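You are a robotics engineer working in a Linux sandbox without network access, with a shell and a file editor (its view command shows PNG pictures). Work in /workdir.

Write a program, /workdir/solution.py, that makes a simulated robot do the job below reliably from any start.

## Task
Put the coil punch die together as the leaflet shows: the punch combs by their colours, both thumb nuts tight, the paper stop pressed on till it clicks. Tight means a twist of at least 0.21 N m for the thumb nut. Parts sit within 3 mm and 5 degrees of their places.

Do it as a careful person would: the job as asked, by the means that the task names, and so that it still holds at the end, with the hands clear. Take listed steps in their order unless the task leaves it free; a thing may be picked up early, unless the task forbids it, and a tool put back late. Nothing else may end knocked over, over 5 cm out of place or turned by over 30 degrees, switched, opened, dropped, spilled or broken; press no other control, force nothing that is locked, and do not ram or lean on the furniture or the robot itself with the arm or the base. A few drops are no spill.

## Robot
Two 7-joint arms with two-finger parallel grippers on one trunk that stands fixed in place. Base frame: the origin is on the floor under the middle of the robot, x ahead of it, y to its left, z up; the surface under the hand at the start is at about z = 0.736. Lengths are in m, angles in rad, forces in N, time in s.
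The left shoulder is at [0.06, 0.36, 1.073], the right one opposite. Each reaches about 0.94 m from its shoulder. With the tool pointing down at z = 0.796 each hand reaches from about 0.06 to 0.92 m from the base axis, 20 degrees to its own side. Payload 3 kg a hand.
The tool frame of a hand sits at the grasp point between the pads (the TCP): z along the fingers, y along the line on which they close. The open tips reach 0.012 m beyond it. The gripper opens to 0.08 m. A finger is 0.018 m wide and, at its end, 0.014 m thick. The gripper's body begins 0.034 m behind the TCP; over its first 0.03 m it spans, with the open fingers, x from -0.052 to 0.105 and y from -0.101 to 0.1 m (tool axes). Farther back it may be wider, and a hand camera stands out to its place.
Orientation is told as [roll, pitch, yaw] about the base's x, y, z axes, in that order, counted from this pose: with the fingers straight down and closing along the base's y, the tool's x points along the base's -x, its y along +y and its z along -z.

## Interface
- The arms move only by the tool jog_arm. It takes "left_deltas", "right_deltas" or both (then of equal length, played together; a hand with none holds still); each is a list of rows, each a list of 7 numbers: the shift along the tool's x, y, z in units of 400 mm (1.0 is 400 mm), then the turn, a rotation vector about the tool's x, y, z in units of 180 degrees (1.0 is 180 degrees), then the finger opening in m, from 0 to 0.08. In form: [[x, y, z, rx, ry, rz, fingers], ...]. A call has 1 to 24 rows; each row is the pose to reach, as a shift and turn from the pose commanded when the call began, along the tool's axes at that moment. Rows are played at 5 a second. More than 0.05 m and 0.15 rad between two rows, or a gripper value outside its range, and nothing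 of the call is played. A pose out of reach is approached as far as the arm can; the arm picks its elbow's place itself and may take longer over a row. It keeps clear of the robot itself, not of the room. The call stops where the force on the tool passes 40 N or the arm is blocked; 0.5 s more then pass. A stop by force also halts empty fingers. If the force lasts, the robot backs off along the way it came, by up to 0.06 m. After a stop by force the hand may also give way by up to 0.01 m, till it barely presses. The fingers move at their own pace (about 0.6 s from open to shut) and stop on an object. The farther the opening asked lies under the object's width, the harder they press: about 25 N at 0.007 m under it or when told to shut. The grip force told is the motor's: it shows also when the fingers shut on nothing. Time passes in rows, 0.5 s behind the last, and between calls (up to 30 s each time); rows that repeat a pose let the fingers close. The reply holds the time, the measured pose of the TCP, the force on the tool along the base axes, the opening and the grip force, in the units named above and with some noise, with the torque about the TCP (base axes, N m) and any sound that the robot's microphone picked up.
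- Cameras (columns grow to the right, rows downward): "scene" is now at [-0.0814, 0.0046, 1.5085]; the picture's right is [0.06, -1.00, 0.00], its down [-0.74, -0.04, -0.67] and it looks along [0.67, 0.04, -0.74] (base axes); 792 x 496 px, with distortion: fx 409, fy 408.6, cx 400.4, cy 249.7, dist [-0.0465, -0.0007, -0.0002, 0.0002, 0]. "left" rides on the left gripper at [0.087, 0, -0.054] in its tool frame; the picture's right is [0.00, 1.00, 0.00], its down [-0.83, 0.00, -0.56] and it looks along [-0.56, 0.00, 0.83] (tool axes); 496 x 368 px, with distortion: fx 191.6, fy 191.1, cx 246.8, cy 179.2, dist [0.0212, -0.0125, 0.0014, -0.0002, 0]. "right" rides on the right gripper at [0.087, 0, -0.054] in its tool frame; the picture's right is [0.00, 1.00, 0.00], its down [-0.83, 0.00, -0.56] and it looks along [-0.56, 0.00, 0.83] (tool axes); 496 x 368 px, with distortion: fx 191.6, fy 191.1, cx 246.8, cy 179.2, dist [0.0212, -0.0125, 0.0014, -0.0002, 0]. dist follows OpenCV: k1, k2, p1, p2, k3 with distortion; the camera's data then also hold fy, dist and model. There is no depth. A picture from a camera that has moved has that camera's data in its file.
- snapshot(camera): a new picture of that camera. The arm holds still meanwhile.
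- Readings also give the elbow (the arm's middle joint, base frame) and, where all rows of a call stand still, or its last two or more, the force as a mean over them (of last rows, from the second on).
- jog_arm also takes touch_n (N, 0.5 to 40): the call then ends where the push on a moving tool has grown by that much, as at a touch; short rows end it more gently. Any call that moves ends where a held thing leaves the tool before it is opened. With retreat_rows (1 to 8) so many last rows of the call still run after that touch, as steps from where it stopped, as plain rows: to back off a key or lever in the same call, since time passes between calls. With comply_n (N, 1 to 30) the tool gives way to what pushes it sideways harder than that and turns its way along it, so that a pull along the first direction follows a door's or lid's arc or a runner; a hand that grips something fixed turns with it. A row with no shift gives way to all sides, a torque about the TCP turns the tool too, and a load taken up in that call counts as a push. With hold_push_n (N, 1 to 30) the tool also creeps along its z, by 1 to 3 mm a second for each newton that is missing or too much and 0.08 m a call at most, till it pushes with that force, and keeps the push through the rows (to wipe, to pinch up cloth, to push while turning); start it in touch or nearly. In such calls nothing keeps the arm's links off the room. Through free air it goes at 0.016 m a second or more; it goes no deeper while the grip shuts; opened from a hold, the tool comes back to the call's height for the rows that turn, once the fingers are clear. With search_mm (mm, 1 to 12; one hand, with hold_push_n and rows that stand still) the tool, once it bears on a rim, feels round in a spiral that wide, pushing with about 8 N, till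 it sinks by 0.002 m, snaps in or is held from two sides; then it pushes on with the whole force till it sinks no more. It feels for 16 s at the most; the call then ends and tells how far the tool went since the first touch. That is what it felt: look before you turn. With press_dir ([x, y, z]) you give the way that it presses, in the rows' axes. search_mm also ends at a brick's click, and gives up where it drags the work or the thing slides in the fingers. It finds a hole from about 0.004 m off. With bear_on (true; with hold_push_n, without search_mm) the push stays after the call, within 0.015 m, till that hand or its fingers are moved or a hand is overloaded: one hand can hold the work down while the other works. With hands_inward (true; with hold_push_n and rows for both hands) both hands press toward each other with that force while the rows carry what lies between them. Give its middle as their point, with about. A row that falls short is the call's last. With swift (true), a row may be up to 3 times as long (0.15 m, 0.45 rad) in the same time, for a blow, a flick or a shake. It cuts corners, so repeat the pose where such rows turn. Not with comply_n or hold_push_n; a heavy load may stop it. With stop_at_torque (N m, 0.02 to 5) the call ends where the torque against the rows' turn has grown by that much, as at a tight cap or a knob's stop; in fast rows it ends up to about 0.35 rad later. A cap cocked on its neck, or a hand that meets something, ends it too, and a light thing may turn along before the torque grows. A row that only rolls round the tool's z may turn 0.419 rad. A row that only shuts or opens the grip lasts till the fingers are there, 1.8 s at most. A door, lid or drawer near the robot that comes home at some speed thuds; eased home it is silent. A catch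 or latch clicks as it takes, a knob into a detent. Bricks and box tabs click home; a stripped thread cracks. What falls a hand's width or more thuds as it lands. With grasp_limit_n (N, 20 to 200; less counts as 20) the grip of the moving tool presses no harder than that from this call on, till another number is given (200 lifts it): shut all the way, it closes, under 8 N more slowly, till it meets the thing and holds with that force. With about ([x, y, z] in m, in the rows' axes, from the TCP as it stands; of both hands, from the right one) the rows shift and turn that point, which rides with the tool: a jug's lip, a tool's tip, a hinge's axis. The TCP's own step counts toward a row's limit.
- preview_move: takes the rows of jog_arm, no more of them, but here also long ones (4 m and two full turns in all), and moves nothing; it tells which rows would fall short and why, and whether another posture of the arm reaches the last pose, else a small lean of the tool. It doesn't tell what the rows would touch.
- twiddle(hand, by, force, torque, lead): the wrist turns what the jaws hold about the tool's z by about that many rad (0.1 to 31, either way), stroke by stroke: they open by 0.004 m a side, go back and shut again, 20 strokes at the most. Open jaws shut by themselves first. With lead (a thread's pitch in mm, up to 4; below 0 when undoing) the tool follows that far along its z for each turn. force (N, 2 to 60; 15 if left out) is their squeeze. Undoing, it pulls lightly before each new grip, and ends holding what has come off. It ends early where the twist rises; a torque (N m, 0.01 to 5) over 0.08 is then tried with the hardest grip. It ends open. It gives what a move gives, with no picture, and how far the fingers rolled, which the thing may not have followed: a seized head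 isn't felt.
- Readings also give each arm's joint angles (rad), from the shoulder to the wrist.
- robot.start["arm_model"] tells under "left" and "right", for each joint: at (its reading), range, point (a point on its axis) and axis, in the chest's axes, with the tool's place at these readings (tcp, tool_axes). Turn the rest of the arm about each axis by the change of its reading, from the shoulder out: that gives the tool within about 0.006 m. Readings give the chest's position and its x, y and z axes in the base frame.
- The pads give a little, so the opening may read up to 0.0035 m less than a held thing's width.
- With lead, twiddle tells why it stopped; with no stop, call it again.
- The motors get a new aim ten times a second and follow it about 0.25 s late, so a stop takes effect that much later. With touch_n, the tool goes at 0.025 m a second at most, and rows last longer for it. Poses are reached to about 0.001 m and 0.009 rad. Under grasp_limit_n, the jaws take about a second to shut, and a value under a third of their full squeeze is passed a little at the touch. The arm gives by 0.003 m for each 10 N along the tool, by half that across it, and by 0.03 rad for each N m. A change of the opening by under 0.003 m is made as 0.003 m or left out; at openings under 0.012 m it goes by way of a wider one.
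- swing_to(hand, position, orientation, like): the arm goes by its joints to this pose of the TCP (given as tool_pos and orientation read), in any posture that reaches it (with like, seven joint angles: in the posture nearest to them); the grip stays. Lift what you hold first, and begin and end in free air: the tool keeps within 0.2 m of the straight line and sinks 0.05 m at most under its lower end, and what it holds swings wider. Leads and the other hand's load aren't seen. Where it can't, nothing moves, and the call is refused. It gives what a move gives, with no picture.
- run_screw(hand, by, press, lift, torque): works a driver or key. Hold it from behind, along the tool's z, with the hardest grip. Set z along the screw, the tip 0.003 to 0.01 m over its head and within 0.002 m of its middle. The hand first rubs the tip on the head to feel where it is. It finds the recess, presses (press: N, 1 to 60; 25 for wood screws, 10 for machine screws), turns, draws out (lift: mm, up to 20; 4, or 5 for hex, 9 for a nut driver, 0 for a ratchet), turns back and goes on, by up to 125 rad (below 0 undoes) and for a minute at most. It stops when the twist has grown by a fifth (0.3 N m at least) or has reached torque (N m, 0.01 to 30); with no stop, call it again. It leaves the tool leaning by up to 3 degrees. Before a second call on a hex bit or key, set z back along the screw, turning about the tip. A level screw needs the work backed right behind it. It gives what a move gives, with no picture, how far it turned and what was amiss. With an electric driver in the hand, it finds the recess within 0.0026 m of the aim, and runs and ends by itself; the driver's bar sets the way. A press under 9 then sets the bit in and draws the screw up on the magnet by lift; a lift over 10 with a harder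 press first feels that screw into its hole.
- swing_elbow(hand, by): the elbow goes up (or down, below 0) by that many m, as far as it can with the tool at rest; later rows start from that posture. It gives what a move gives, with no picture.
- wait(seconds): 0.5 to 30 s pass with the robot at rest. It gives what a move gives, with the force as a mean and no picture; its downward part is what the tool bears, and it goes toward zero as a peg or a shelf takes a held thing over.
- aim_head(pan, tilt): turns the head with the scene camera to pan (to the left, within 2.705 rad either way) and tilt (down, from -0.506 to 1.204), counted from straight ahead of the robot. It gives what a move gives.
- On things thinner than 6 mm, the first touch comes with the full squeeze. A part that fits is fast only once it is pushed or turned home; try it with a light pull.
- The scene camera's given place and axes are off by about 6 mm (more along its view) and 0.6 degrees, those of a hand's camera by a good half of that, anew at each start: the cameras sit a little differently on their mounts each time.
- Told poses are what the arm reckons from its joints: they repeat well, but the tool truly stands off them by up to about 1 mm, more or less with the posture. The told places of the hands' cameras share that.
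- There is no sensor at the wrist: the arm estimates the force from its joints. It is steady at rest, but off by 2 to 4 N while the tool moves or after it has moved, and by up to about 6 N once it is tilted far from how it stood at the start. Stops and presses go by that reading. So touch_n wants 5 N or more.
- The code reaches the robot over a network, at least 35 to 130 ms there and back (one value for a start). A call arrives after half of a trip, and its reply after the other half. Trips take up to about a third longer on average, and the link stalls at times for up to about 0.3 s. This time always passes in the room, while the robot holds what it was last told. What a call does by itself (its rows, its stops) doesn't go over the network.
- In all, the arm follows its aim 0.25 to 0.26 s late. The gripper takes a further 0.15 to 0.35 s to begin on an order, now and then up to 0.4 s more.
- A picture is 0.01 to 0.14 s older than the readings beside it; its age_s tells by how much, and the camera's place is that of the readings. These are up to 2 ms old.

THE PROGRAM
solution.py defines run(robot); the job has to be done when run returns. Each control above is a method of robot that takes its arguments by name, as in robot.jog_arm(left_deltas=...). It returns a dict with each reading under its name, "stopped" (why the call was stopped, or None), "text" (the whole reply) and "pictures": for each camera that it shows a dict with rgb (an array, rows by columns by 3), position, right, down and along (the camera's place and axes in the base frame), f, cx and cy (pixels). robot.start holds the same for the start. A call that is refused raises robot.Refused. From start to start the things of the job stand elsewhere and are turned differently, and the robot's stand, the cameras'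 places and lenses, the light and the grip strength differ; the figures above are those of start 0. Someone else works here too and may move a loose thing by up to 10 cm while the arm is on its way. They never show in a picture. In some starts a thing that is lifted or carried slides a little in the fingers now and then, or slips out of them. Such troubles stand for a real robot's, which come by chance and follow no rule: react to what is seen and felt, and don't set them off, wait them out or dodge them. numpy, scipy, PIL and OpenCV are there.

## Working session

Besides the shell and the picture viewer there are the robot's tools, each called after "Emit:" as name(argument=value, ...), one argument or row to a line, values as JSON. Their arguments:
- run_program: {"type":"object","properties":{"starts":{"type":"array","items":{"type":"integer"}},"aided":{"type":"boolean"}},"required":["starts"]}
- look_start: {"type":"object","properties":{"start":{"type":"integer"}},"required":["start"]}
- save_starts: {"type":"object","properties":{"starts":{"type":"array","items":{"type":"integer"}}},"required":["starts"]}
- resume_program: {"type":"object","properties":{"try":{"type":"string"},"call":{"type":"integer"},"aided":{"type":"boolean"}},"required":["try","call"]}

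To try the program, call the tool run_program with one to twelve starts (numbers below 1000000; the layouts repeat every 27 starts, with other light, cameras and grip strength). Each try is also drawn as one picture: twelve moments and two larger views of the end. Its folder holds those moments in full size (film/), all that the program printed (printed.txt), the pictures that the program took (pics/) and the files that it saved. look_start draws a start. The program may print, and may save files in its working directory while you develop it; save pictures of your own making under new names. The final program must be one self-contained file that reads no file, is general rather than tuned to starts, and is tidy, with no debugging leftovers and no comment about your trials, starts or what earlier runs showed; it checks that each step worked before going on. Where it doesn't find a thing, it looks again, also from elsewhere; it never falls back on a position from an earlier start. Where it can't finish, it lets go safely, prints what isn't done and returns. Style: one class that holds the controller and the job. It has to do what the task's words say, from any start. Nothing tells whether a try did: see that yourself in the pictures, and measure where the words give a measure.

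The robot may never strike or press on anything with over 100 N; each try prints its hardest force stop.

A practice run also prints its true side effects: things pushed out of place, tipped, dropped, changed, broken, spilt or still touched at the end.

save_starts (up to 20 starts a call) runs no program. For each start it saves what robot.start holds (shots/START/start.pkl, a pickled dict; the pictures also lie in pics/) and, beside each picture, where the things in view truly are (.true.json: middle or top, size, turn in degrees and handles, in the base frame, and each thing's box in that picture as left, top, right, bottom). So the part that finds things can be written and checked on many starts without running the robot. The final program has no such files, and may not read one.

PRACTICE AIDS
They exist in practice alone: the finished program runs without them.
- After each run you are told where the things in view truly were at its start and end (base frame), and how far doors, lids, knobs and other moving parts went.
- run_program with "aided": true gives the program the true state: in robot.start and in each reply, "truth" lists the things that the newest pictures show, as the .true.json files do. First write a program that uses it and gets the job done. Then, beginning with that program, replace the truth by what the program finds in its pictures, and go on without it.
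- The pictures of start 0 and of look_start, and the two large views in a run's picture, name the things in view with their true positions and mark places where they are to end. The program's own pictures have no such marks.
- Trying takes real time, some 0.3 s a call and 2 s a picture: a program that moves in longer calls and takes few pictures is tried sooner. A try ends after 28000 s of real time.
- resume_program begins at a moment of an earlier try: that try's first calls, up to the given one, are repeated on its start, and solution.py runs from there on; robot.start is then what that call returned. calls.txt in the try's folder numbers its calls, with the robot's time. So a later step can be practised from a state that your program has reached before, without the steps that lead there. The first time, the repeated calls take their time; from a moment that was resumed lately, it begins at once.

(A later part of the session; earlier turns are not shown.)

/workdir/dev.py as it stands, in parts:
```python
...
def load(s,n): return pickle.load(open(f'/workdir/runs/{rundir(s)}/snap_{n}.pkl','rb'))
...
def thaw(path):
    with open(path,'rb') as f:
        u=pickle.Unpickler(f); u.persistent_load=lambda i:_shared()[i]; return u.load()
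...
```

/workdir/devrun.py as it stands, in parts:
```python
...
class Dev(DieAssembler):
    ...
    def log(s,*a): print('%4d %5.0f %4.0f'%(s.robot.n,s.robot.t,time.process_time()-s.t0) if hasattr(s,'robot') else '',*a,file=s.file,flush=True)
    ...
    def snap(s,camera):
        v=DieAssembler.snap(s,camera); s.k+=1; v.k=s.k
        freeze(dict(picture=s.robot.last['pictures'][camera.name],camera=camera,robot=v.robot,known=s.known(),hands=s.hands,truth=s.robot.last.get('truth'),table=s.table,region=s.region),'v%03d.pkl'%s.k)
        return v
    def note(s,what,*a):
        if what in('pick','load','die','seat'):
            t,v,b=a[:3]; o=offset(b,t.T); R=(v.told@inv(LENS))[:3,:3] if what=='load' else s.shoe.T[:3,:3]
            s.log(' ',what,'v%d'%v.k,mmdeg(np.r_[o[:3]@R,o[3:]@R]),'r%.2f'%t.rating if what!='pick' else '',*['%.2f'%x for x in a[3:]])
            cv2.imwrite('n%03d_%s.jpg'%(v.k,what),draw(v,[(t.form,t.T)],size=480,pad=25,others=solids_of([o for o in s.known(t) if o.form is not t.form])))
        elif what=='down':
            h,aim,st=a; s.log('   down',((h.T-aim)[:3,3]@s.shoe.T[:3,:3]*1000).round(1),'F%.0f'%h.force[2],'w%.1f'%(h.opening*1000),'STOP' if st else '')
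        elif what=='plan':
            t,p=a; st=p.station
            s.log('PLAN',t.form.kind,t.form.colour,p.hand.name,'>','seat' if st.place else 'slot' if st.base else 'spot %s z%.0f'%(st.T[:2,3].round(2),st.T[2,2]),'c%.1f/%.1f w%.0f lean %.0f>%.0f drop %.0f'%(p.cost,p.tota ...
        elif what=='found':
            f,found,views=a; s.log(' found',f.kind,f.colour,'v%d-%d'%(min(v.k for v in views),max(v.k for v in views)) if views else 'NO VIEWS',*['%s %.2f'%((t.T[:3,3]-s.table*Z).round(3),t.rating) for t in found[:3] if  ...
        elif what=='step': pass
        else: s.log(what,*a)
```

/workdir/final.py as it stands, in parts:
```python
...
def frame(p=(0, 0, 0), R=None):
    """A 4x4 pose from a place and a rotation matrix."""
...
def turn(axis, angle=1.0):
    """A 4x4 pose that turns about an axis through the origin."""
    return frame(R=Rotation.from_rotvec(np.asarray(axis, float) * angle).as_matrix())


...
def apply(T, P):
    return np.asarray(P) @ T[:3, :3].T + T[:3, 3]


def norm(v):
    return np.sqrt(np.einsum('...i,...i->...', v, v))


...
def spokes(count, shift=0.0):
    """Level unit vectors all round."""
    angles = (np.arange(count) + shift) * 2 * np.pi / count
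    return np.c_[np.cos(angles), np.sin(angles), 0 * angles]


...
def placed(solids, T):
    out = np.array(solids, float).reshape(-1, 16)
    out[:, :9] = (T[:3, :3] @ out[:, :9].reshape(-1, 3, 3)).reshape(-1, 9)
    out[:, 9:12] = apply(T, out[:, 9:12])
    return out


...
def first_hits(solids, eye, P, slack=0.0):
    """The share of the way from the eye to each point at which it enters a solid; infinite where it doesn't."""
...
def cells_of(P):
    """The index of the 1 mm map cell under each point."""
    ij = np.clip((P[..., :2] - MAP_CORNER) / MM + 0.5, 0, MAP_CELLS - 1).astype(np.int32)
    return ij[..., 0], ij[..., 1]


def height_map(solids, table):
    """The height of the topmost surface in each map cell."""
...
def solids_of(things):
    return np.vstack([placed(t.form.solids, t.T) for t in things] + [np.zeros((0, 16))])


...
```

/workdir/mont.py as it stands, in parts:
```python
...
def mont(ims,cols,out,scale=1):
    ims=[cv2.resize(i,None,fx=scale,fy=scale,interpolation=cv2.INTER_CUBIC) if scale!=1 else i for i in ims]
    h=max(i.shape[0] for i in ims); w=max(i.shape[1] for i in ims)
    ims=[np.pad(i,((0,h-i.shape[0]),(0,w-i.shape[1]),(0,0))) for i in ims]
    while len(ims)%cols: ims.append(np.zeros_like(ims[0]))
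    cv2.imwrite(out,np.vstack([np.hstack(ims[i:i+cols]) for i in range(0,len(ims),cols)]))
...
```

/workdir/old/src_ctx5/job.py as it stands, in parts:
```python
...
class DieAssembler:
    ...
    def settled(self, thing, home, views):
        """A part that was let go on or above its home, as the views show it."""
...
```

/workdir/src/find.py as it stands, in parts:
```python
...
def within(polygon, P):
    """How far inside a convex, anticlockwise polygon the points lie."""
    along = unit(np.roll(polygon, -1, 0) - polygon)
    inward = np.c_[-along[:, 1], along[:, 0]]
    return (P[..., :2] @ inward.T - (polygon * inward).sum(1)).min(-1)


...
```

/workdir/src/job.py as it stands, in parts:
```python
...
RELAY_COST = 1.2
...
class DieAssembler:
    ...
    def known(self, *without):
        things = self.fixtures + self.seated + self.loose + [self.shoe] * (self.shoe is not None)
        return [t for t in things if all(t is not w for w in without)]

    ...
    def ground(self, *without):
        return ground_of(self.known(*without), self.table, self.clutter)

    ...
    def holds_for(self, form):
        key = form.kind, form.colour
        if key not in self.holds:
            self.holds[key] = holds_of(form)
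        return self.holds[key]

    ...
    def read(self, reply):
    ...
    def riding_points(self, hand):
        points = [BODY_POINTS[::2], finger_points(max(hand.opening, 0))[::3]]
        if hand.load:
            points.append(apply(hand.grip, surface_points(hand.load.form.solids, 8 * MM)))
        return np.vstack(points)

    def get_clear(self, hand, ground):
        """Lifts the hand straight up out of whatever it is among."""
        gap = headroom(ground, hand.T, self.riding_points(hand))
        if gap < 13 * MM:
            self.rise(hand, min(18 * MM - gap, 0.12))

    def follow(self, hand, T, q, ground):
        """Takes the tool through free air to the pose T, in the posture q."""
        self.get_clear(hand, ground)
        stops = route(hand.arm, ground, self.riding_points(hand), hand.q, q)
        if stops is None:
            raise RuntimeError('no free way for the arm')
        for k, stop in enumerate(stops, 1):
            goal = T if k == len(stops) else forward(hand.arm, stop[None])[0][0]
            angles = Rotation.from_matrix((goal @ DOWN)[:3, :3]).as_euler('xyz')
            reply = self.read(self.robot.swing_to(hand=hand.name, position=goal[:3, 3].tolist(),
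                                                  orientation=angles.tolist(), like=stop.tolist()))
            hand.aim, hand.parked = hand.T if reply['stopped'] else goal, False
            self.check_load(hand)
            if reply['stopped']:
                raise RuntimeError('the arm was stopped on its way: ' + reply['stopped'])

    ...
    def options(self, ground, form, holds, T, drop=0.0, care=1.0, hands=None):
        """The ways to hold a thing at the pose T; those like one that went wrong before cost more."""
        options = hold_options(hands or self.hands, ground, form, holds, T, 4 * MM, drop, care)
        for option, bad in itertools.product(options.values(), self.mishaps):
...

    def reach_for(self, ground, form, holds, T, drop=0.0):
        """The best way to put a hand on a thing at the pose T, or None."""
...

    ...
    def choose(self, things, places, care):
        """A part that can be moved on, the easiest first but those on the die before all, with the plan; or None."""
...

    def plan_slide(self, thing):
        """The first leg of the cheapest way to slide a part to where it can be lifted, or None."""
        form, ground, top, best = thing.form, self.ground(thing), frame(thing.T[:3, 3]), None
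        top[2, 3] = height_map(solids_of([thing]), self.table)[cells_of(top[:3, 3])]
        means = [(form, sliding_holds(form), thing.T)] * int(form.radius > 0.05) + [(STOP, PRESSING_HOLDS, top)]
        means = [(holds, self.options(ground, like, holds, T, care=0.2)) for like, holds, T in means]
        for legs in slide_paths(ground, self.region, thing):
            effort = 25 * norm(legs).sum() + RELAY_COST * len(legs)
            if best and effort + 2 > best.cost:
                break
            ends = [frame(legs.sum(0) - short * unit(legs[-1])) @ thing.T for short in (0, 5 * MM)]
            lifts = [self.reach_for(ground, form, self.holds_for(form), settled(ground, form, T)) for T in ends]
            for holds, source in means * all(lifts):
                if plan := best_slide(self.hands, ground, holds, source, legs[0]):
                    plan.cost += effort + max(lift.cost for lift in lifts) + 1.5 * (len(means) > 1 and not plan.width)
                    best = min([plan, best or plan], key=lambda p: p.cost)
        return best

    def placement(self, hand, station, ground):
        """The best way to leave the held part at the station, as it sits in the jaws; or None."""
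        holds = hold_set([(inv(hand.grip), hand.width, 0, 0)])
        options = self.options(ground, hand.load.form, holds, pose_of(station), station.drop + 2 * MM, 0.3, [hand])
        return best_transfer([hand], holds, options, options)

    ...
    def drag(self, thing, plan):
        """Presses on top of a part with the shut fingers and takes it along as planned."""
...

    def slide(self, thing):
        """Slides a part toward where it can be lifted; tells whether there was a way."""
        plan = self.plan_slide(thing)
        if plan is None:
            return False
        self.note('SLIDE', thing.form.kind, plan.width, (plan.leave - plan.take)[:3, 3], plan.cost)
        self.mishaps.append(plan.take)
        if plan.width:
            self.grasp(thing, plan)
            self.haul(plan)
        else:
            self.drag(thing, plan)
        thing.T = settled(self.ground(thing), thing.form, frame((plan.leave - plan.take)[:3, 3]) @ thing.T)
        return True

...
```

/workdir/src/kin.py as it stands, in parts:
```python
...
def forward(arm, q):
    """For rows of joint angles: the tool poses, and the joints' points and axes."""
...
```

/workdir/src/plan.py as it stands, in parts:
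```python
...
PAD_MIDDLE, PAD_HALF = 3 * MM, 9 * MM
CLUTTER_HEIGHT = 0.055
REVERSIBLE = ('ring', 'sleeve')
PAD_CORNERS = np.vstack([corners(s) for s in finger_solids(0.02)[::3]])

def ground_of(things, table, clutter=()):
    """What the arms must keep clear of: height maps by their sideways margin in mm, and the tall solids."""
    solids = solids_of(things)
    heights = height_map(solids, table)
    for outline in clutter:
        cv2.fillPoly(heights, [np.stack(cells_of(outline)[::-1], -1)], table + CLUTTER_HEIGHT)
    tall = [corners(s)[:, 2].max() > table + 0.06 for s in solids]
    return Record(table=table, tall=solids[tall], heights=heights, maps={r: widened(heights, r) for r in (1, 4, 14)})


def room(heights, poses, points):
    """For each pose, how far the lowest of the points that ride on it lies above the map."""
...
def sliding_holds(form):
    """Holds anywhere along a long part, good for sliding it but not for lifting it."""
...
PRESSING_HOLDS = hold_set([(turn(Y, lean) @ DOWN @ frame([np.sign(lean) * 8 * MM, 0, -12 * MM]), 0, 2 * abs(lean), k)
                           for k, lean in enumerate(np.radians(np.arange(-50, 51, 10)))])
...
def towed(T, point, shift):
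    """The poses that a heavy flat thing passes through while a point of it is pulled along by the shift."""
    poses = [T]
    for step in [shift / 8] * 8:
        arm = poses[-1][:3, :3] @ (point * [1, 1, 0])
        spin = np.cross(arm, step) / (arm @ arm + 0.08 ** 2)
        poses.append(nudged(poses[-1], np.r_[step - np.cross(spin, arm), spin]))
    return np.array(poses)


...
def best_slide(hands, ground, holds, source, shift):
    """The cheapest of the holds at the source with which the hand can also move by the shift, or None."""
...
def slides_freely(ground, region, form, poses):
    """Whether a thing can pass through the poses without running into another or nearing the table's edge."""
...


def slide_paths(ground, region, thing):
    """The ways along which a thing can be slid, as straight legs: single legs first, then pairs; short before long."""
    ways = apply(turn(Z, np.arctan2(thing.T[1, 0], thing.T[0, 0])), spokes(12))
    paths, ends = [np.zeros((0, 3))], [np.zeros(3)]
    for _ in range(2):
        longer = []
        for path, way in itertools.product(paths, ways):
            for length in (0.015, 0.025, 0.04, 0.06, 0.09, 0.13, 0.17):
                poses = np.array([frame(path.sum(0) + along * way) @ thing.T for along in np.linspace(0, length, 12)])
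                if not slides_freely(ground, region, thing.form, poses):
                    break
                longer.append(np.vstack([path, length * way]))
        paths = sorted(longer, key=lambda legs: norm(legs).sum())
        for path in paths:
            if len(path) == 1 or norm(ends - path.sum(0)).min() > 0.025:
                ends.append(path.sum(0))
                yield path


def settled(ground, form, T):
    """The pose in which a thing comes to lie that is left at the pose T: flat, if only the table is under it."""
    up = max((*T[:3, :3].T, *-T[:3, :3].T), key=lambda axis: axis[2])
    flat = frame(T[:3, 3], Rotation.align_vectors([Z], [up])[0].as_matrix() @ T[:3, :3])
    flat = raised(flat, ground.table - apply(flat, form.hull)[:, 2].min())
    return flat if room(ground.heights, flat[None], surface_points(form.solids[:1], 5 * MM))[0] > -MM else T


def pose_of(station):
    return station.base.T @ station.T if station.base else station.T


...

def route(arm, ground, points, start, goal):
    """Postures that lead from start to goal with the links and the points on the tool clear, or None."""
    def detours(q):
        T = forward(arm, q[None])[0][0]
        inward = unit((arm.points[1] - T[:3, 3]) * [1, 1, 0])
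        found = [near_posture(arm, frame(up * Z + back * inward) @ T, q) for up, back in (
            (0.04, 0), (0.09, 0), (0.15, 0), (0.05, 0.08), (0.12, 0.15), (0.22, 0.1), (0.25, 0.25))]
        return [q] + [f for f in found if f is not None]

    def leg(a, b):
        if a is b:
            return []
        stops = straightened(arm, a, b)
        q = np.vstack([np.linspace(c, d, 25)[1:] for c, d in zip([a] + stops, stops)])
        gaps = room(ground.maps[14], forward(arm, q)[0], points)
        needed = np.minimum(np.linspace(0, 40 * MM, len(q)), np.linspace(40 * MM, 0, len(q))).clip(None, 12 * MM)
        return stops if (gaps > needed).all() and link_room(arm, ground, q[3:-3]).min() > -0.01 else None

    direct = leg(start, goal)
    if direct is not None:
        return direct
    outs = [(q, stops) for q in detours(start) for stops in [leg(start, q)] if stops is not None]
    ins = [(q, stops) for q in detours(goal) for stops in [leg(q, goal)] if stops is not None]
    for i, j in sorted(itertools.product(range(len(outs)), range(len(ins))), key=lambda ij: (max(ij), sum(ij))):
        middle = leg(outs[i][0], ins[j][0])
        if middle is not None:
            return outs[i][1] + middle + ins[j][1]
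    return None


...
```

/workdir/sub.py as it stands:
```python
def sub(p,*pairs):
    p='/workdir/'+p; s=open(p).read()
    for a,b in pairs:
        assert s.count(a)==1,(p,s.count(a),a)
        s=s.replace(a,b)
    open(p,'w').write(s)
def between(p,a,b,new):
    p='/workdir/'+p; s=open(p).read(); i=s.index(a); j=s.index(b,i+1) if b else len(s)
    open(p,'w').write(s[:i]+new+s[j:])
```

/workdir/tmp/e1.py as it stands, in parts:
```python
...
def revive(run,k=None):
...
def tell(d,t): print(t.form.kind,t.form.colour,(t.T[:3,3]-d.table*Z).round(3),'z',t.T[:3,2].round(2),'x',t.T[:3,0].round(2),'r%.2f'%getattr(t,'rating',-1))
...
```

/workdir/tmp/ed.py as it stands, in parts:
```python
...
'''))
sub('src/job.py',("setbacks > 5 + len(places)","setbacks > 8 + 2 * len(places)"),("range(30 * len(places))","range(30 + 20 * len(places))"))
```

View /workdir/tmp/m.png

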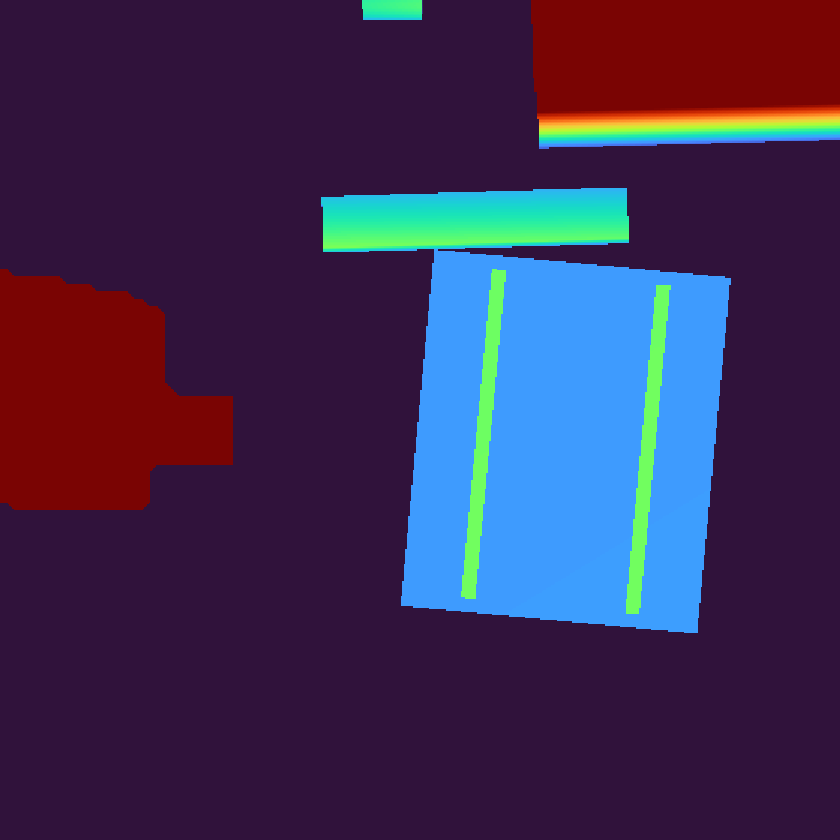

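```bash
cd /workdir && export OMP_NUM_THREADS=1 && cat > tmp/r6.py <<'E'
exec(open('/workdir/tmp/e1.py').read())
sys.path.insert(0,'/workdir'); from mont import mont
ims=[]
for k in (127,128,129,139,140,141):
    r=thaw('/workdir/runs/025_start60/v%03d.pkl'%k); ims.append(r['picture']['rgb'][...,::-1].copy())
    print([(t['centre'],t['yaw'],t['tilt']) for t in r['truth'] if t['name']=='top bar'])
mont(ims,3,'/workdir/tmp/m.png')
E
python tmp/r6.py
```

```text
[([0.935, 0.428, 0.755], -88.0, 0)]
[([0.935, 0.428, 0.755], -88.0, 0)]
[([0.935, 0.428, 0.755], -88.0, 0)]
[([0.838, 0.478, 0.755], -151.0, 0)]
[([0.838, 0.478, 0.755], -151.0, 0)]
[([0.838, 0.478, 0.755], -151.0, 0)]
```

View /workdir/tmp/m.png

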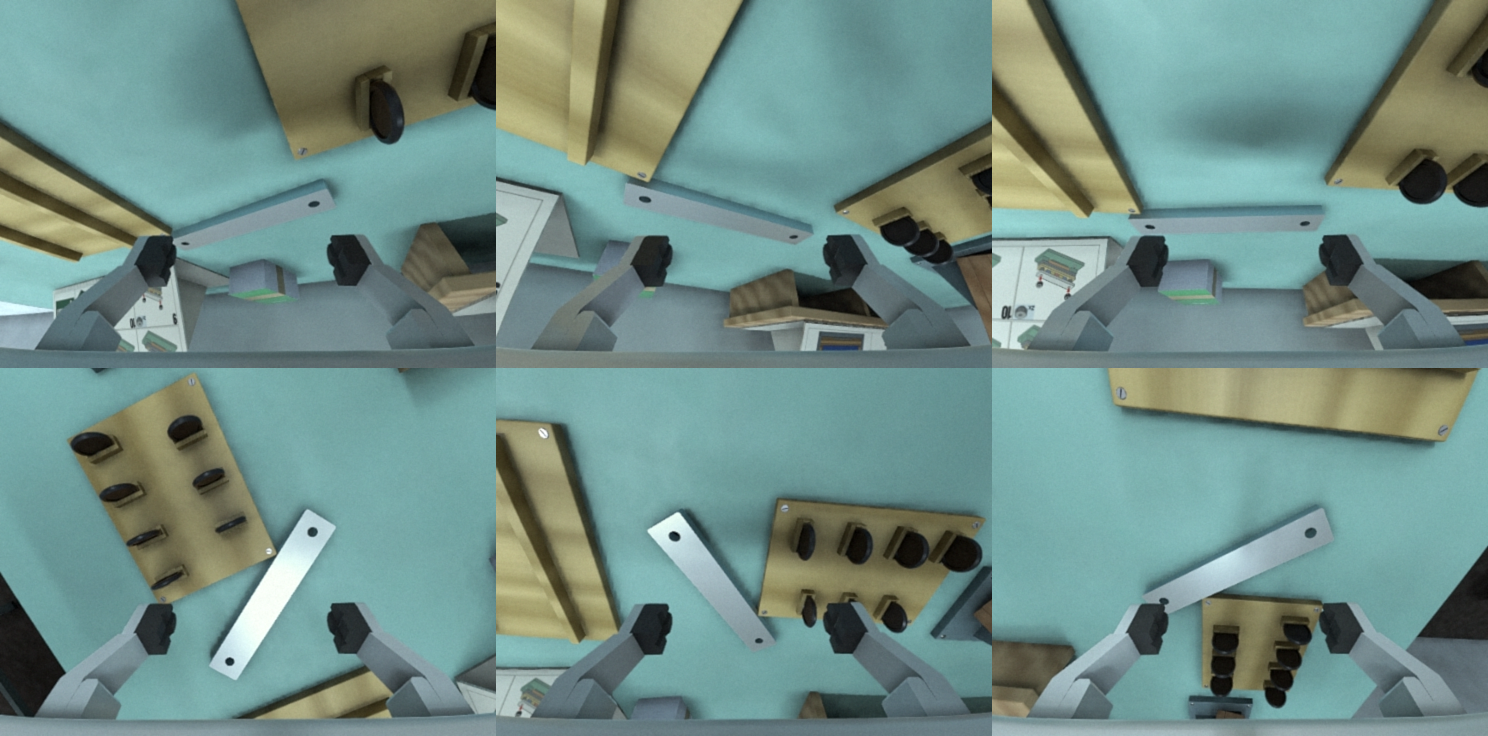

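```bash
cd /workdir && export OMP_NUM_THREADS=1 && cat > tmp/s1.py <<'E'
import sys; sys.path.insert(0,'/workdir')
from sub import *
sub('src/job.py',('''    def plan_slide(self, thing):
        """The first leg of the cheapest way to slide a part to where it can be lifted, or None."""
''','''    def plan_slide(self, thing, floor):
        """The first leg of the cheapest way to slide a part over the floor to where it can be lifted, or None."""
'''),
("for legs in slide_paths(ground, self.region, thing):","for legs in slide_paths(floor, self.region, thing):"),
("lifts = [self.reach_for(ground, form, self.holds_for(form), settled(ground, form, T)) for T in ends]","lifts = [self.reach_for(floor, form, self.holds_for(form), settled(floor, form, T)) for T in ends]"),
('''        """Slides a part toward where it can be lifted; tells whether there was a way."""
        plan = self.plan_slide(thing)
''','''        """Slides a part toward where it can be lifted, clear of the clutter if it can; tells whether there was a way."""
        plan = (self.plan_slide(thing, self.ground(thing))
                or self.plan_slide(thing, ground_of(self.known(thing), self.table)))
'''))
E
python tmp/s1.py; cat > tmp/r5.py <<'E'
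exec(open('/workdir/tmp/e1.py').read())
import pickle
for k in (725,751,772,794,817):
    d=revive('025_start60',k); d.clutter=pickle.load(open('/workdir/tmp/cl60.pkl','rb'))
    for h in d.hands: h.arm.low[3]=.685
    t=[t for t in d.loose if t.form is TOP_BAR][0]; tell(d,t); t0=time.time()
    c=d.choose([t],STEPS[6],1.) or d.choose([t],STEPS[6],.2)
    if c: print('  lift',c[1].cost); continue
    for fl in (d.ground(t),ground_of(d.known(t),d.table)):
        p=d.plan_slide(t,fl); print('  ',p and ((p.leave-p.take)[:3,3],p.cost,p.width),time.time()-t0)
        if p: break
E
python tmp/r5.py
```

```text
plate steel [0.933 0.313 0.011] z [0.28 0.   0.96] x [-0.03  1.    0.01] r0.71
   None 7.12632417678833
   (array([-0.004,  0.13 ,  0.   ]), np.float64(13.170400418863252), np.int64(0)) 21.54141116142273
plate steel [0.934 0.427 0.007] z [-0.01  0.    1.  ] x [-0.03  1.   -0.  ] r0.83
   None 11.572285413742065
   (array([-0.001,  0.015,  0.   ]), np.float64(10.763112771627306), np.int64(0)) 34.32745814323425
plate steel [0.935 0.428 0.007] z [-0.01  0.    1.  ] x [-0.03  1.   -0.  ] r0.79
   None 10.899311780929565
   (array([0.007, 0.013, 0.   ]), np.float64(12.141526367164193), np.int64(0)) 33.63108706474304
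plate steel [0.941 0.439 0.007] z [-0.01  0.    1.  ] x [-0.03  1.   -0.  ] r0.86
   None 12.806673049926758
   None 47.63115453720093
plate steel [0.838 0.477 0.007] z [ 0. -0.  1.] x [ 0.87  0.48 -0.  ] r0.74
   (array([-0.046, -0.077,  0.   ]), np.float64(6.207938116217056), np.int64(0)) 5.088654041290283
```

```bash
cd /workdir && cat > solution.py <<'E'
exec(open('/workdir/devrun.py').read())
def run(robot):
    import pickle
    s=Dev(robot); s.clutter=pickle.load(open('/workdir/tmp/cl60.pkl','rb'))
    for h in s.hands: h.arm.low[3]=.685
    t=[t for t in s.loose if t.form is TOP_BAR][0]; g=s.ground(t)
    p=max([apply(t.T,np.array([u,0,.006])) for u in(-.068,.068)],key=lambda p:p[1])
    src=s.options(g,STOP,PRESSING_HOLDS,frame(p),care=.2); sh=.13*np.array([-.87,-.5,0])
    plan=best_slide(s.hands,g,PRESSING_HOLDS,src,sh); s.log(plan and plan.cost,src['left'].costs)
    if not plan:
        s.clutter=[]; g=s.ground(t); src=s.options(g,STOP,PRESSING_HOLDS,frame(p),care=.2); plan=best_slide(s.hands,g,PRESSING_HOLDS,src,sh); s.log(plan and plan.cost,src['left'].costs)
    e=towed(t.T,apply(inv(t.T),p),sh)[-1]; s.log('pred',e[:3,3],e[:3,0])
    s.drag(t,plan); s.snap(plan.hand.camera)
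    s.log([(t['centre'],t['yaw'],t['tilt']) for t in s.robot.last['truth'] if t['name']=='top bar'])
E
```

```text
(no output)
```

Emit:
resume_program(
  try="025_start60",
  call=751,
  aided=true,
)

```text
start 60: the program ran to its end; ended at 1259 s after 11 calls; force stops 0; side effects: die punch on the floor; picture: runs/027_start60/film.png
truly, at the start (base frame, m): die shoe middle [0.779, -0.048, 0.805], turned -9.0 degrees; chip pan middle [0.588, 0.077, 0.758], turned 104.0 degrees; die plate middle [0.706, 0.26, 0.776], turned -95.0 degrees; guide plate middle [0.817, 0.254, 0.777], turned -96.0 degrees; top bar middle [0.933, 0.314, 0.76], turned -88.0 degrees; punch comb middle [0.868, -0.183, 0.769], turned 135.0 degrees; punch comb middle [0.833, -0.322, 0.767], turned 177.0 degrees; punch comb middle [0.833, -0.388, 0.767], turned -67.0 degrees; punch comb middle [0.875, -0.373, 0.77], turned 51.0 degrees; punch comb middle [0.758, -0.288, 0.767], turned 73.0 degrees; spacer ring middle [0.736, -0.213, 0.772], turned -95.0 degrees; pillar sleeve middle [0.659, -0.455, 0.76], turned -6.0 degrees; spacer ring middle [0.7, -0.319, 0.762], turned -78.0 degrees; pillar sleeve middle [0.635, -0.206, 0.769], turned 27.0 degrees; thumb nut middle [0.682, -0.252, 0.768], turned -96.0 degrees; thumb nut middle [0.754, -0.396, 0.768], turned -137.0 degrees
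truly, at the end (base frame, m): die shoe middle [0.72, -0.042, 0.805], turned 0.0 degrees; die plate middle [0.72, -0.03, 0.79], turned -179.0 degrees; guide plate middle [0.72, -0.03, 0.807], turned -180.0 degrees; top bar middle [0.877, 0.398, 0.755], turned -42.0 degrees; punch comb middle [0.809, -0.172, 0.757], turned -98.0 degrees; punch comb middle [0.745, -0.03, 0.811], turned -180.0 degrees; punch comb middle [0.695, -0.03, 0.811], turned 0.0 degrees; punch comb middle [0.67, -0.03, 0.812], turned 1.0 degrees; pillar sleeve middle [0.635, -0.03, 0.823], turned 76.0 degrees; pillar sleeve middle [0.805, -0.029, 0.823], turned 34.0 degrees; thumb nut middle [0.682, -0.252, 0.768], turned -96.0 degrees; thumb nut middle [0.754, -0.396, 0.768], turned -137.0 degrees; paper stop middle [0.755, -0.343, 0.779], turned -72.0 degrees; binding disc middle [0.764, 0.552, 0.775], turned -95.0 degrees; binding disc middle [0.845, 0.568, 0.775], turned -95.0 degrees; binding disc middle [0.768, 0.598, 0.775], turned -95.0 degrees
```

```bash
cd /workdir && ./lg $(ls runs | tail -1) | cut -c1-200
```

```text
 751 1236 0 None [inf inf inf inf inf inf inf inf inf inf inf]
 751 1236 0 2.106769398152162 [inf 0.773 inf inf inf inf inf inf inf 0.594 0.539]
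 751 1236 0 pred [0.869 0.381 0.755] [-0.723 0.69 -0.001]
 755 1243 1 pick v130 [-2. 2.1 0.5] [0.5 0.6 -0.4] 0.83 95.00
 758 1250 1 down [0. -0.3 1.5] F5 w0.0 
 762 1259 1 [([0.877, 0.398, 0.755], -42.0, 0)]
```

View /workdir/runs/027_start60/film.png

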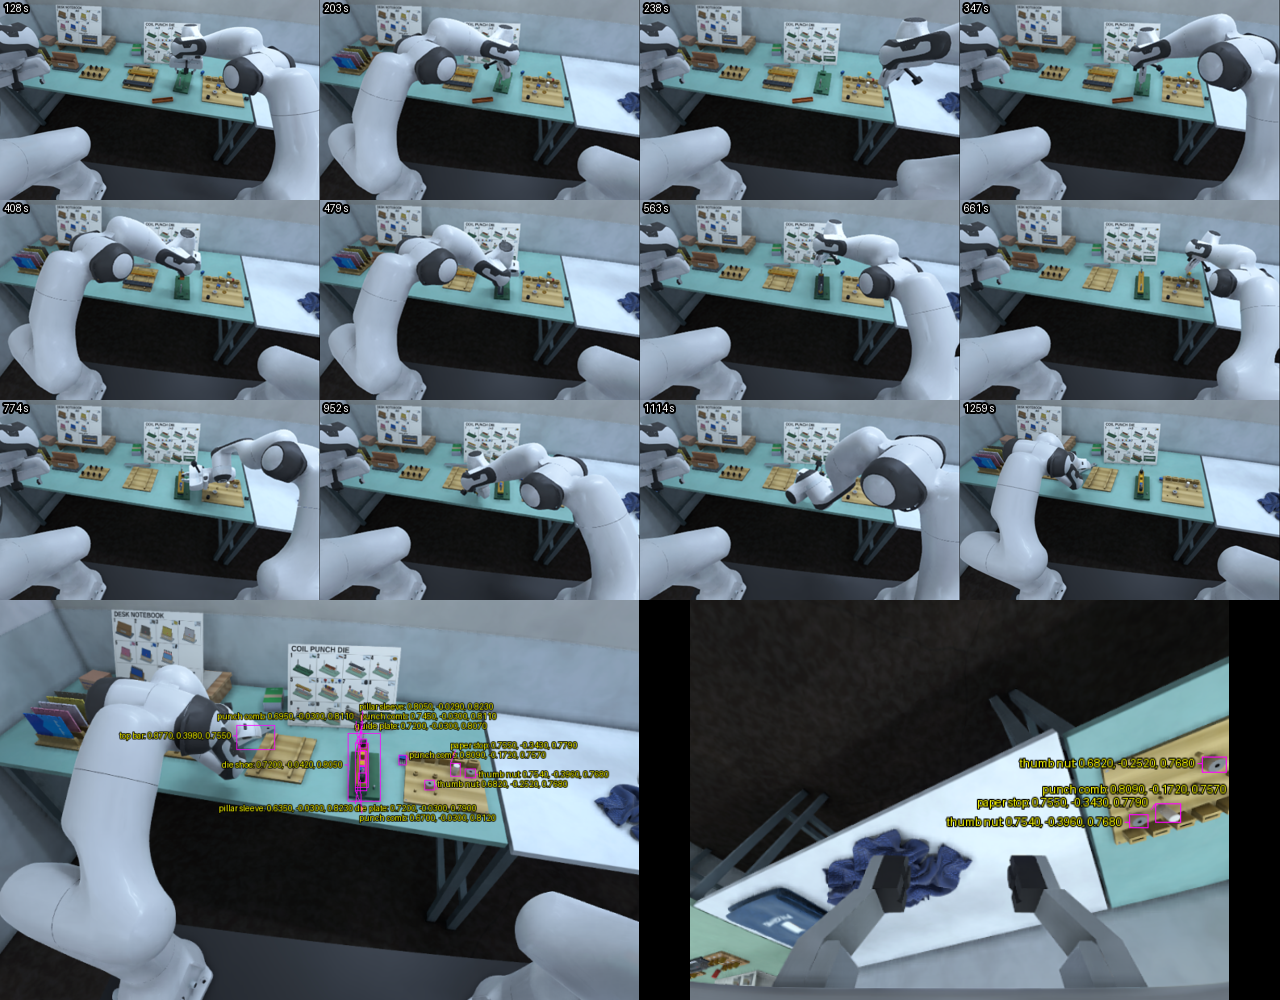

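```bash
cd /workdir && ./lg 025_start60 | sed -n 73,165p | grep -v "down\|load\| die " | cut -c1-150
```

```text
 327 613 167 seat v56 [-0.1 1.3 0.3] [-0.3 -0.3 -0.] r0.90
 343 637 168 found comb yellow v57-59 [0.874 -0.374 0.033] 0.66
 355 652 169 found comb red v60-62 [0.822 -0.394 0.019] 0.60
 355 652 169 found comb red v60-62 [0.822 -0.394 0.019] 0.60
 356 654 171 PLAN comb yellow right > seat c0.7/0.7 w16 lean -11>-10 drop 0
 360 662 172 pick v63 [-0. -0.1 0.3] [-1. -1.3 -0.3] 0.63 84.00
 383 692 172 seat v67 [-0.5 0.5 -0.4] [0.5 -0.9 -0.2] r0.67
 384 693 174 PLAN comb blue right > seat c0.9/0.9 w16 lean 30>30 drop 0
 391 705 174 pick v68 [-0.2 0.1 -0.] [-0.5 -1.3 -0.4] 0.63 66.00
 413 733 175 seat v72 [-0. -0.2 -0.9] [0. -1.1 0.] r0.84
 414 734 178 PLAN comb blue right > seat c3.6/3.6 w24 lean -11>80 drop 12
 421 746 178 pick v73 [-0.6 0.2 0.1] [-0.2 0.7 -0.4] 0.68 86.00
 445 776 179 seat v77 [-0.2 -0.1 -1.3] [0.2 -0.2 0.2] r0.85
 446 777 189 PLAN comb yellow right > spot [0.62 0.11] z0 c3.2/7.5 w43 lean 0>-0 drop 0
 453 796 189 pick v78 [-0. -0.1 -0.] [-0.3 0.1 2.1] 0.50 85.00
 486 838 195 found comb yellow v82-84 [0.62 0.111 0.008] 0.45
 486 838 195 found comb yellow v82-84 [0.62 0.11 0.009] 0.54
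 487 844 196 PLAN comb yellow left > seat c2.8/2.8 w24 lean -11>80 drop 12
 495 859 196 pick v85 [0. 1.2 0.2] [-0.3 0.1 -0.2] 0.68 106.00
 537 920 198 found shoe green v89-92 [0.72 -0.042 -0.] 0.45
 549 934 200 found comb yellow v93-95 [0.62 0.109 0.008] 0.56
 549 934 200 found comb yellow v93-95 [0.62 0.109 0.008] 0.56
 550 936 201 PLAN comb yellow right > seat c3.0/3.0 w24 lean -1>90 drop 11
 556 944 201 pick v96 [-0.1 0.1 0.5] [0.3 0.8 -0.2] 0.64 114.00
 580 975 202 seat v100 [-0.3 -0.4 -2.3] [-0.7 0.2 0.1] r0.70
 581 976 211 PLAN comb red right > spot [0.62 0.11] z0 c3.7/8.1 w22 lean -1>0 drop 0
 588 995 211 pick v101 [-0.5 0.3 0.] [0.4 0. 0.9] 0.49 118.00
 621 1038 213 found comb red v105-107 [0.62 0.11 0.008] 0.59
 621 1038 213 found comb red v105-107 [0.62 0.11 0.008] 0.59
 622 1040 214 PLAN comb red right > seat c2.9/2.9 w24 lean 1>90 drop 11
 626 1044 214 pick v108 [0.1 -0.3 0.1] [0.2 -1. -1.] 0.65 130.00
 650 1077 215 seat v112 [-0. -0.4 -2.5] [0.7 -0.5 -0.6] r0.61
 664 1094 215 found sleeve black v113-115 [0.658 -0.455 0.012] 0.57
 664 1094 215 found sleeve black v113-115 [0.658 -0.455 0.012] 0.57
 665 1096 220 PLAN sleeve black right > seat c1.3/1.3 w22 lean -11>80 drop 0
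 668 1104 220 pick v116 [0.1 0. -0.7] [-0.5 0. 0.9] 0.64 88.00
 692 1138 221 seat v120 [-0.7 -0.4 -0.3] [-0.5 -1. 0.] r0.68
 693 1140 224 PLAN sleeve black right > seat c0.7/0.7 w22 lean -10>-10 drop 0
 701 1152 224 pick v121 [-0.1 0. -0.4] [-0.5 -0.2 -0.] 0.80 91.00
```

```bash
cd /workdir && python - <<'E'
import numpy as np
def L(r): return [(int(l.split()[0]),float(l.split()[1]),l.split()[3]) for l in open(f'runs/{r}/calls.txt') if l[0].isdigit()]
a,b=L('025_start60'),L('027_start60')
for k in range(1,751):
    da,db=a[k][1]-a[k-1][1],b[k][1]-b[k-1][1]
    if abs(da-db)>.45: print(a[k],round(da,1),round(db,1))
E
```

```text
(489, 850.0, 'swing_to') 2.5 2.0
(491, 854.0, 'swing_to') 2.3 1.8
(492, 856.8, 'swing_to') 2.8 2.0
(532, 912.3, 'swing_to') 2.3 1.8
(534, 915.9, 'swing_to') 1.8 2.5
(535, 919.1, 'swing_to') 3.2 2.4
(542, 926.5, 'swing_to') 2.0 2.7
(583, 989.5, 'swing_to') 2.6 1.9
(585, 992.8, 'swing_to') 1.7 1.1
(599, 1009.2, 'swing_to') 1.7 1.1
(600, 1011.5, 'swing_to') 2.3 1.6
(602, 1014.7, 'swing_to') 1.8 1.1
(607, 1020.9, 'jog_arm') 2.8 3.3
(638, 1060.2, 'swing_to') 2.4 1.6
(640, 1064.3, 'jog_arm') 2.5 1.8
(731, 1211.2, 'swing_to') 2.4 1.9
```

```bash
cd /workdir && export OMP_NUM_THREADS=1 && cat > tmp/s1.py <<'E'
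import sys; sys.path.insert(0,'/workdir')
from sub import *
sub('src/plan.py',("for step in [shift / 8] * 8:","for step in [shift / 10] * 10:"))
between('src/plan.py',"def slide_paths(","def settled(",'''def slide_paths(ground, region, thing):
    """The ways to slide a thing, as straight legs: single legs first, then pairs; short before long.

    In its last leg a plate may be pulled by an end, which turns it.
    """
    form, ways = thing.form, apply(turn(Z, np.arctan2(thing.T[1, 0], thing.T[0, 0])), spokes(12))
    pulls = [(0, way) for way in ways]
    if form.kind == 'plate':
        pulls += [(end, way) for end in PLATE_ENDS for way in ways if -0.9 < np.sign(end) * way @ ways[0] < 0.1]
    tips = np.outer((-1, 1), form.radius * X)
    paths, ends = [[]], [apply(thing.T, tips)]
    for _ in range(2):
        longer = []
        for path in paths:
            start = settled(ground, form, path[-1].poses[-1]) if path else thing.T
            for end, way in pulls:
                for length in (0.015, 0.025, 0.04, 0.06, 0.09, 0.13, 0.17)[4 if end else 0:]:
                    poses = towed(start, end * X, length * way)
                    if not slides_freely(ground, region, form, poses):
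                        break
                    longer.append(path + [Record(end=end, way=way, length=length, poses=poses)])
        paths = [path for path in longer if not path[-1].end]
        for path in sorted(longer, key=lambda legs: sum(leg.length for leg in legs)):
            reached = apply(path[-1].poses[-1], tips)
            if len(path) == 1 or norm(ends - reached).max(1).min() > 0.025:
                ends.append(reached)
                yield path


''')
sub('src/plan.py',("CLUTTER_HEIGHT = 0.055\n","PLATE_ENDS = (-68 * MM, 68 * MM)\n"),
("def ground_of(things, table, clutter=()):","def ground_of(things, table, clutter=(), clutter_height=0.055):"),
("table + CLUTTER_HEIGHT","table + clutter_height"),
("""    poses = [T]
    for step""","""    if not point.any():
        return np.array([frame(share * shift) @ T for share in np.linspace(0, 1, 11)])
    poses = [T]
    for step"""),
('''def route(arm, ground, points, start, goal):
    """Postures that lead from start to goal with the links and the points on the tool clear, or None."""
''','''def route(arm, ground, points, start, goal, region=None):
    """Postures that lead from start to goal with the links and the points on the tool clear, or None.

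    With a region given, the tool stays over it.
    """
'''),
("""        gaps = room(ground.maps[14], forward(arm, q)[0], points)
""","""        poses = forward(arm, np.vstack([q, start, goal]))[0]
        if region is not None:
            inside = within(region, poses[:, :3, 3])
            if inside.min() < min(*inside[-2:], 0.13) - 0.02:
                return None
        gaps = room(ground.maps[14], poses[:-2], points)
"""))
between('src/job.py',"    def plan_slide(","    def placement(",'''    def plan_slide(self, thing, ground):
        """The first leg of the cheapest way to slide a part to where it can be lifted, or None."""
        form, tops, means, best = thing.form, height_map(solids_of([thing]), self.table), [], None
        for end in (0, *PLATE_ENDS) if form.kind == 'plate' else (0,):
            point = apply(thing.T, end * X)
            top = frame([*point[:2], tops[cells_of(point)]])
            means.append((end, PRESSING_HOLDS, self.options(ground, STOP, PRESSING_HOLDS, top, care=0.2)))
        if form.radius > 0.05:
            holds = sliding_holds(form)
            means.append((0, holds, self.options(ground, form, holds, thing.T, care=0.2)))
        for legs in slide_paths(ground, self.region, thing):
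            effort = sum(25 * leg.length + RELAY_COST for leg in legs)
            if best and effort + 2 > best.cost:
                break
            ends = [frame(-short * legs[-1].way) @ legs[-1].poses[-1] for short in (0, 5 * MM)]
            lifts = [self.reach_for(ground, form, self.holds_for(form), settled(ground, form, T)) for T in ends]
            for end, holds, source in means * all(lifts):
                shift = legs[0].length * legs[0].way
                if end == legs[0].end and (plan := best_slide(self.hands, ground, holds, source, shift)):
                    plan.cost += effort + max(lift.cost for lift in lifts)
                    plan.cost += 1.5 * (form.radius > 0.05 and not plan.width)
                    plan.outcome = settled(ground, form, legs[0].poses[-1])
                    best = min([plan, best or plan], key=lambda p: p.cost)
        return best

''')
between('src/job.py',"    def slide(self, thing):","        self.note('SLIDE'",'''    def slide(self, thing):
        """Slides a part toward where it can be lifted; tells whether there was a way.

        How high the clutter stands is not known, so the hand passes over it as high as it can.
        """
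        grounds = (ground_of(self.known(thing), self.table, self.clutter, height) for height in (0.055, 0.035, 0.015))
        plan = next(filter(None, (self.plan_slide(thing, ground) for ground in grounds)), None)
        if plan is None:
            return False
''')
sub('src/job.py',("        thing.T = settled(self.ground(thing), thing.form, frame((plan.leave - plan.take)[:3, 3]) @ thing.T)\n","        thing.T = plan.outcome\n"),
('''        """Takes the tool through free air to the pose T, in the posture q."""
        self.get_clear(hand, ground)
        stops = route(hand.arm, ground, self.riding_points(hand), hand.q, q)
''','''        """Takes the tool through free air to the pose T, in the posture q; a load stays over the table if it can."""
        self.get_clear(hand, ground)
        find_way = partial(route, hand.arm, ground, self.riding_points(hand), hand.q, q)
        stops = (hand.load and find_way(self.region)) or find_way()
        self.note('route', hand, stops, find_way)
'''))
sub('devrun.py',("        elif what=='step': pass\n","""        elif what=='step': pass
        elif what=='route':
            h,st,fw=a
            if h.load and st:
                out=[]
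                for x in (st,fw()):
                    P=forward(h.arm,np.vstack([np.linspace(c,d,12) for c,d in zip([h.q]+x,x)]))[0][:,:3,3]; w=within(s.region,P)
                    out.append('n%d in %.2f(%.2f,%.2f) top %.2f'%(len(x),w.min(),w[0],w[-1],P[:,2].max()-s.table))
                s.log('   route',out[0],'| was '+out[1] if out[0]!=out[1] else '')
"""))
E
python tmp/s1.py; cat > tmp/r5.py <<'E'
exec(open('/workdir/tmp/e1.py').read())
import pickle
for k in (725,751,794,817):
    d=revive('025_start60',k); d.clutter=pickle.load(open('/workdir/tmp/cl60.pkl','rb')); d.mishaps=[]
    for h in d.hands: h.arm.low[3]=.685
    t=[t for t in d.loose if t.form is TOP_BAR][0]; d.grasp=lambda t,p:None; d.haul=lambda p:None; d.drag=d.grasp; d.note=print
    print(k)
    for _ in range(4):
        tell(d,t); t0=time.time()
        c=d.choose([t],STEPS[6],1.) or d.choose([t],STEPS[6],.2)
        if c: print('  lift',c[1].cost); break
        ok=d.slide(t); print(ok,time.time()-t0,flush=True)
        if not ok: break
E
timeout 560 python tmp/r5.py
```

```text
725
plate steel [0.933 0.313 0.011] z [0.28 0.   0.96] x [-0.03  1.    0.01] r0.71
SLIDE plate 0 [-0.004  0.13   0.   ] 13.333339391426406
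True 21.914052486419678
plate steel [0.929 0.443 0.006] z [0. 0. 1.] x [-0.03  1.   -0.  ] r0.71
SLIDE plate 0 [-0.     0.015  0.   ] 12.775373660629883
True 32.70894193649292
plate steel [0.928 0.458 0.006] z [0. 0. 1.] x [-0.03  1.   -0.  ] r0.71
SLIDE plate 0 [-0.     0.015  0.   ] 14.943981785931001
True 31.413946628570557
plate steel [0.928 0.473 0.006] z [0. 0. 1.] x [-0.03  1.   -0.  ] r0.71
SLIDE plate 0 [-0.09  -0.003  0.   ] 7.941057236227935
True 52.21858310699463
751
plate steel [0.934 0.427 0.007] z [-0.01  0.    1.  ] x [-0.03  1.   -0.  ] r0.83
SLIDE plate 0 [-0.001  0.015  0.   ] 11.00412351875147
True 71.74490165710449
plate steel [0.934 0.442 0.006] z [-0.  0.  1.] x [-0.03  1.   -0.  ] r0.83
SLIDE plate 0 [-0.001  0.015  0.   ] 13.728962464122723
True 36.00622272491455
plate steel [0.933 0.457 0.006] z [ 0. -0.  1.] x [-0.03  1.   -0.  ] r0.83
SLIDE plate 0 [-0.001  0.015  0.   ] 16.24677668285547
True 32.9870069026947
plate steel [0.933 0.472 0.006] z [0. 0. 1.] x [-0.03  1.   -0.  ] r0.83
SLIDE plate 0 [-0.09  -0.003  0.   ] 8.525763508804902
True 61.07357048988342
794
plate steel [0.941 0.439 0.007] z [-0.01  0.    1.  ] x [-0.03  1.   -0.  ] r0.86
SLIDE plate 0 [-0.114  0.062  0.   ] 9.288453886699704
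True 70.53158855438232
plate steel [0.875 0.485 0.006] z [ 0. -0.  1.] x [ 0.68  0.74 -0.  ] r0.86
SLIDE plate 0.0356 [-0.041 -0.044  0.   ] 8.89193501315524
True 14.256798505783081
plate steel [0.835 0.441 0.006] z [0. 0. 1.] x [ 0.68  0.74 -0.  ] r0.86
  lift 5.209168371142431
817
plate steel [0.838 0.477 0.007] z [ 0. -0.  1.] x [ 0.87  0.48 -0.  ] r0.74
SLIDE plate 0 [-0.046 -0.077  0.   ] 6.207938116217055
True 5.590859889984131
plate steel [0.792 0.4   0.007] z [ 0. -0.  1.] x [ 0.87  0.48 -0.  ] r0.74
  lift 0.9722146827102081
```

```bash
cd /workdir && export OMP_NUM_THREADS=1 && cat > tmp/s1.py <<'E'
import sys; sys.path.insert(0,'/workdir')
from sub import *
between('src/job.py',"    def plan_slide(","    def placement(",'''    def plan_leg(self, form, leg, grounds):
        """The cheapest way to take a part along a leg, pressing on it or gripping it; each later ground costs more."""
        point = apply(leg.poses[0], leg.end * X)
        top = frame(point + Z * (1 - first_hits(placed(form.solids, leg.poses[0]), point + Z, point[None])))
        means = [(STOP, PRESSING_HOLDS, top, 1.5)]
        if form.radius > 0.05 and not leg.end:
            means.append((form, sliding_holds(form), leg.poses[0], 0))
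        plans = []
        for (k, ground), (like, holds, T, penalty) in itertools.product(enumerate(grounds), means):
            if all(plan.cost > 3 * k for plan in plans):
                source = self.options(ground, like, holds, T, care=0.2)
                if plan := best_slide(self.hands, ground, holds, source, leg.length * leg.way):
                    plan.cost += penalty + 3 * k
                    plans.append(plan)
        return min(plans, key=lambda plan: plan.cost, default=None)

    def plan_slide(self, thing):
        """The first leg of the cheapest way to slide a part to where it can be lifted, and where it ends; or None.

        How high the clutter stands is not known, so the hand passes over it as high as it can.
        """
        grounds = [ground_of(self.known(thing), self.table, self.clutter, height) for height in (0.055, 0.035, 0.015)]
        form, ground, best, least = thing.form, grounds[0], None, np.inf
        for legs in slide_paths(ground, self.region, thing):
            cost = sum(25 * leg.length + RELAY_COST for leg in legs)
            if cost + 2 * len(legs) > least:
                break
            ends = [frame(-short * legs[-1].way) @ legs[-1].poses[-1] for short in (0, 5 * MM)]
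            lifts = [self.reach_for(ground, form, self.holds_for(form), settled(ground, form, T)) for T in ends]
            cost += max(lift.cost if lift else np.inf for lift in lifts)
            for leg in legs[::-1]:
                plan = cost < least and self.plan_leg(form, leg, grounds)
                cost += plan.cost if plan else np.inf
            if cost < least:
                best, least = (plan, settled(ground, form, legs[0].poses[-1])), cost
        return best

''')
between('src/job.py',"    def slide(self, thing):","        self.note('SLIDE'",'''    def slide(self, thing):
        """Slides a part toward where it can be lifted; tells whether there was a way."""
        if not (choice := self.plan_slide(thing)):
            return False
        plan, outcome = choice
''')
sub('src/job.py',("thing.T = plan.outcome","thing.T = outcome"))
E
python tmp/s1.py; timeout 560 python tmp/r5.py
```

```text
725
plate steel [0.933 0.313 0.011] z [0.28 0.   0.96] x [-0.03  1.    0.01] r0.71
False 11.30793309211731
751
plate steel [0.934 0.427 0.007] z [-0.01  0.    1.  ] x [-0.03  1.   -0.  ] r0.83
SLIDE plate 0 [-0.001  0.04   0.   ] 6.412833898777636
True 32.636067628860474
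plate steel [0.933 0.467 0.006] z [-0.  0.  1.] x [-0.03  1.   -0.  ] r0.83
SLIDE plate 0 [-0.17  -0.006  0.   ] 6.587939257947412
True 33.4161593914032
plate steel [0.819 0.44  0.006] z [ 0. -0.  1.] x [ 0.77  0.64 -0.  ] r0.83
  lift 3.1485684931835634
794
plate steel [0.941 0.439 0.007] z [-0.01  0.    1.  ] x [-0.03  1.   -0.  ] r0.86
SLIDE plate 0 [-0.     0.015  0.   ] 6.772244282152233
True 37.87879776954651
plate steel [0.941 0.454 0.006] z [ 0. -0.  1.] x [-0.03  1.   -0.  ] r0.86
SLIDE plate 0 [-0.09  -0.002  0.   ] 6.653300158056834
True 35.16455626487732
plate steel [0.886 0.444 0.006] z [-0.  0.  1.] x [ 0.48  0.88 -0.  ] r0.86
  lift 3.1540075044758704
817
plate steel [0.838 0.477 0.007] z [ 0. -0.  1.] x [ 0.87  0.48 -0.  ] r0.74
SLIDE plate 0 [-0.046 -0.077  0.   ] 1.6667835138500648
True 6.383085250854492
plate steel [0.792 0.4   0.007] z [ 0. -0.  1.] x [ 0.87  0.48 -0.  ] r0.74
  lift 0.9722146827102081
```

```bash
cd /workdir && export OMP_NUM_THREADS=1 && cat > tmp/r7.py <<'E'
exec(open('/workdir/tmp/e1.py').read())
import pickle
d=revive('025_start60',725); d.clutter=pickle.load(open('/workdir/tmp/cl60.pkl','rb')); d.mishaps=[]
for h in d.hands: h.arm.low[3]=.685
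t=[t for t in d.loose if t.form is TOP_BAR][0]; form=t.form
grounds = [ground_of(d.known(t), d.table, d.clutter, height) for height in (0.055, 0.035, 0.015)]; ground=grounds[0]
for legs in slide_paths(ground,d.region,t):
    l=d.reach_for(ground, form, d.holds_for(form), settled(ground, form, legs[-1].poses[-1]))
    if l or len(legs)==1 and legs[0].length>.1:
        ps=[d.plan_leg(form,g,grounds) for g in legs]
        print([(g.end,(g.way*g.length)[:2].round(3)) for g in legs],l and l.cost,[p and p.cost for p in ps])
E
python tmp/r7.py
```

```text
[(0, array([-0.004,  0.13 ]))] None [np.float64(3.4936763440031493)]
[(0, array([ 0.004, -0.13 ]))] None [None]
[(0, array([-0.005,  0.17 ]))] None [np.float64(6.339838257130421)]
[(0, array([ 0.005, -0.17 ]))] None [None]
```

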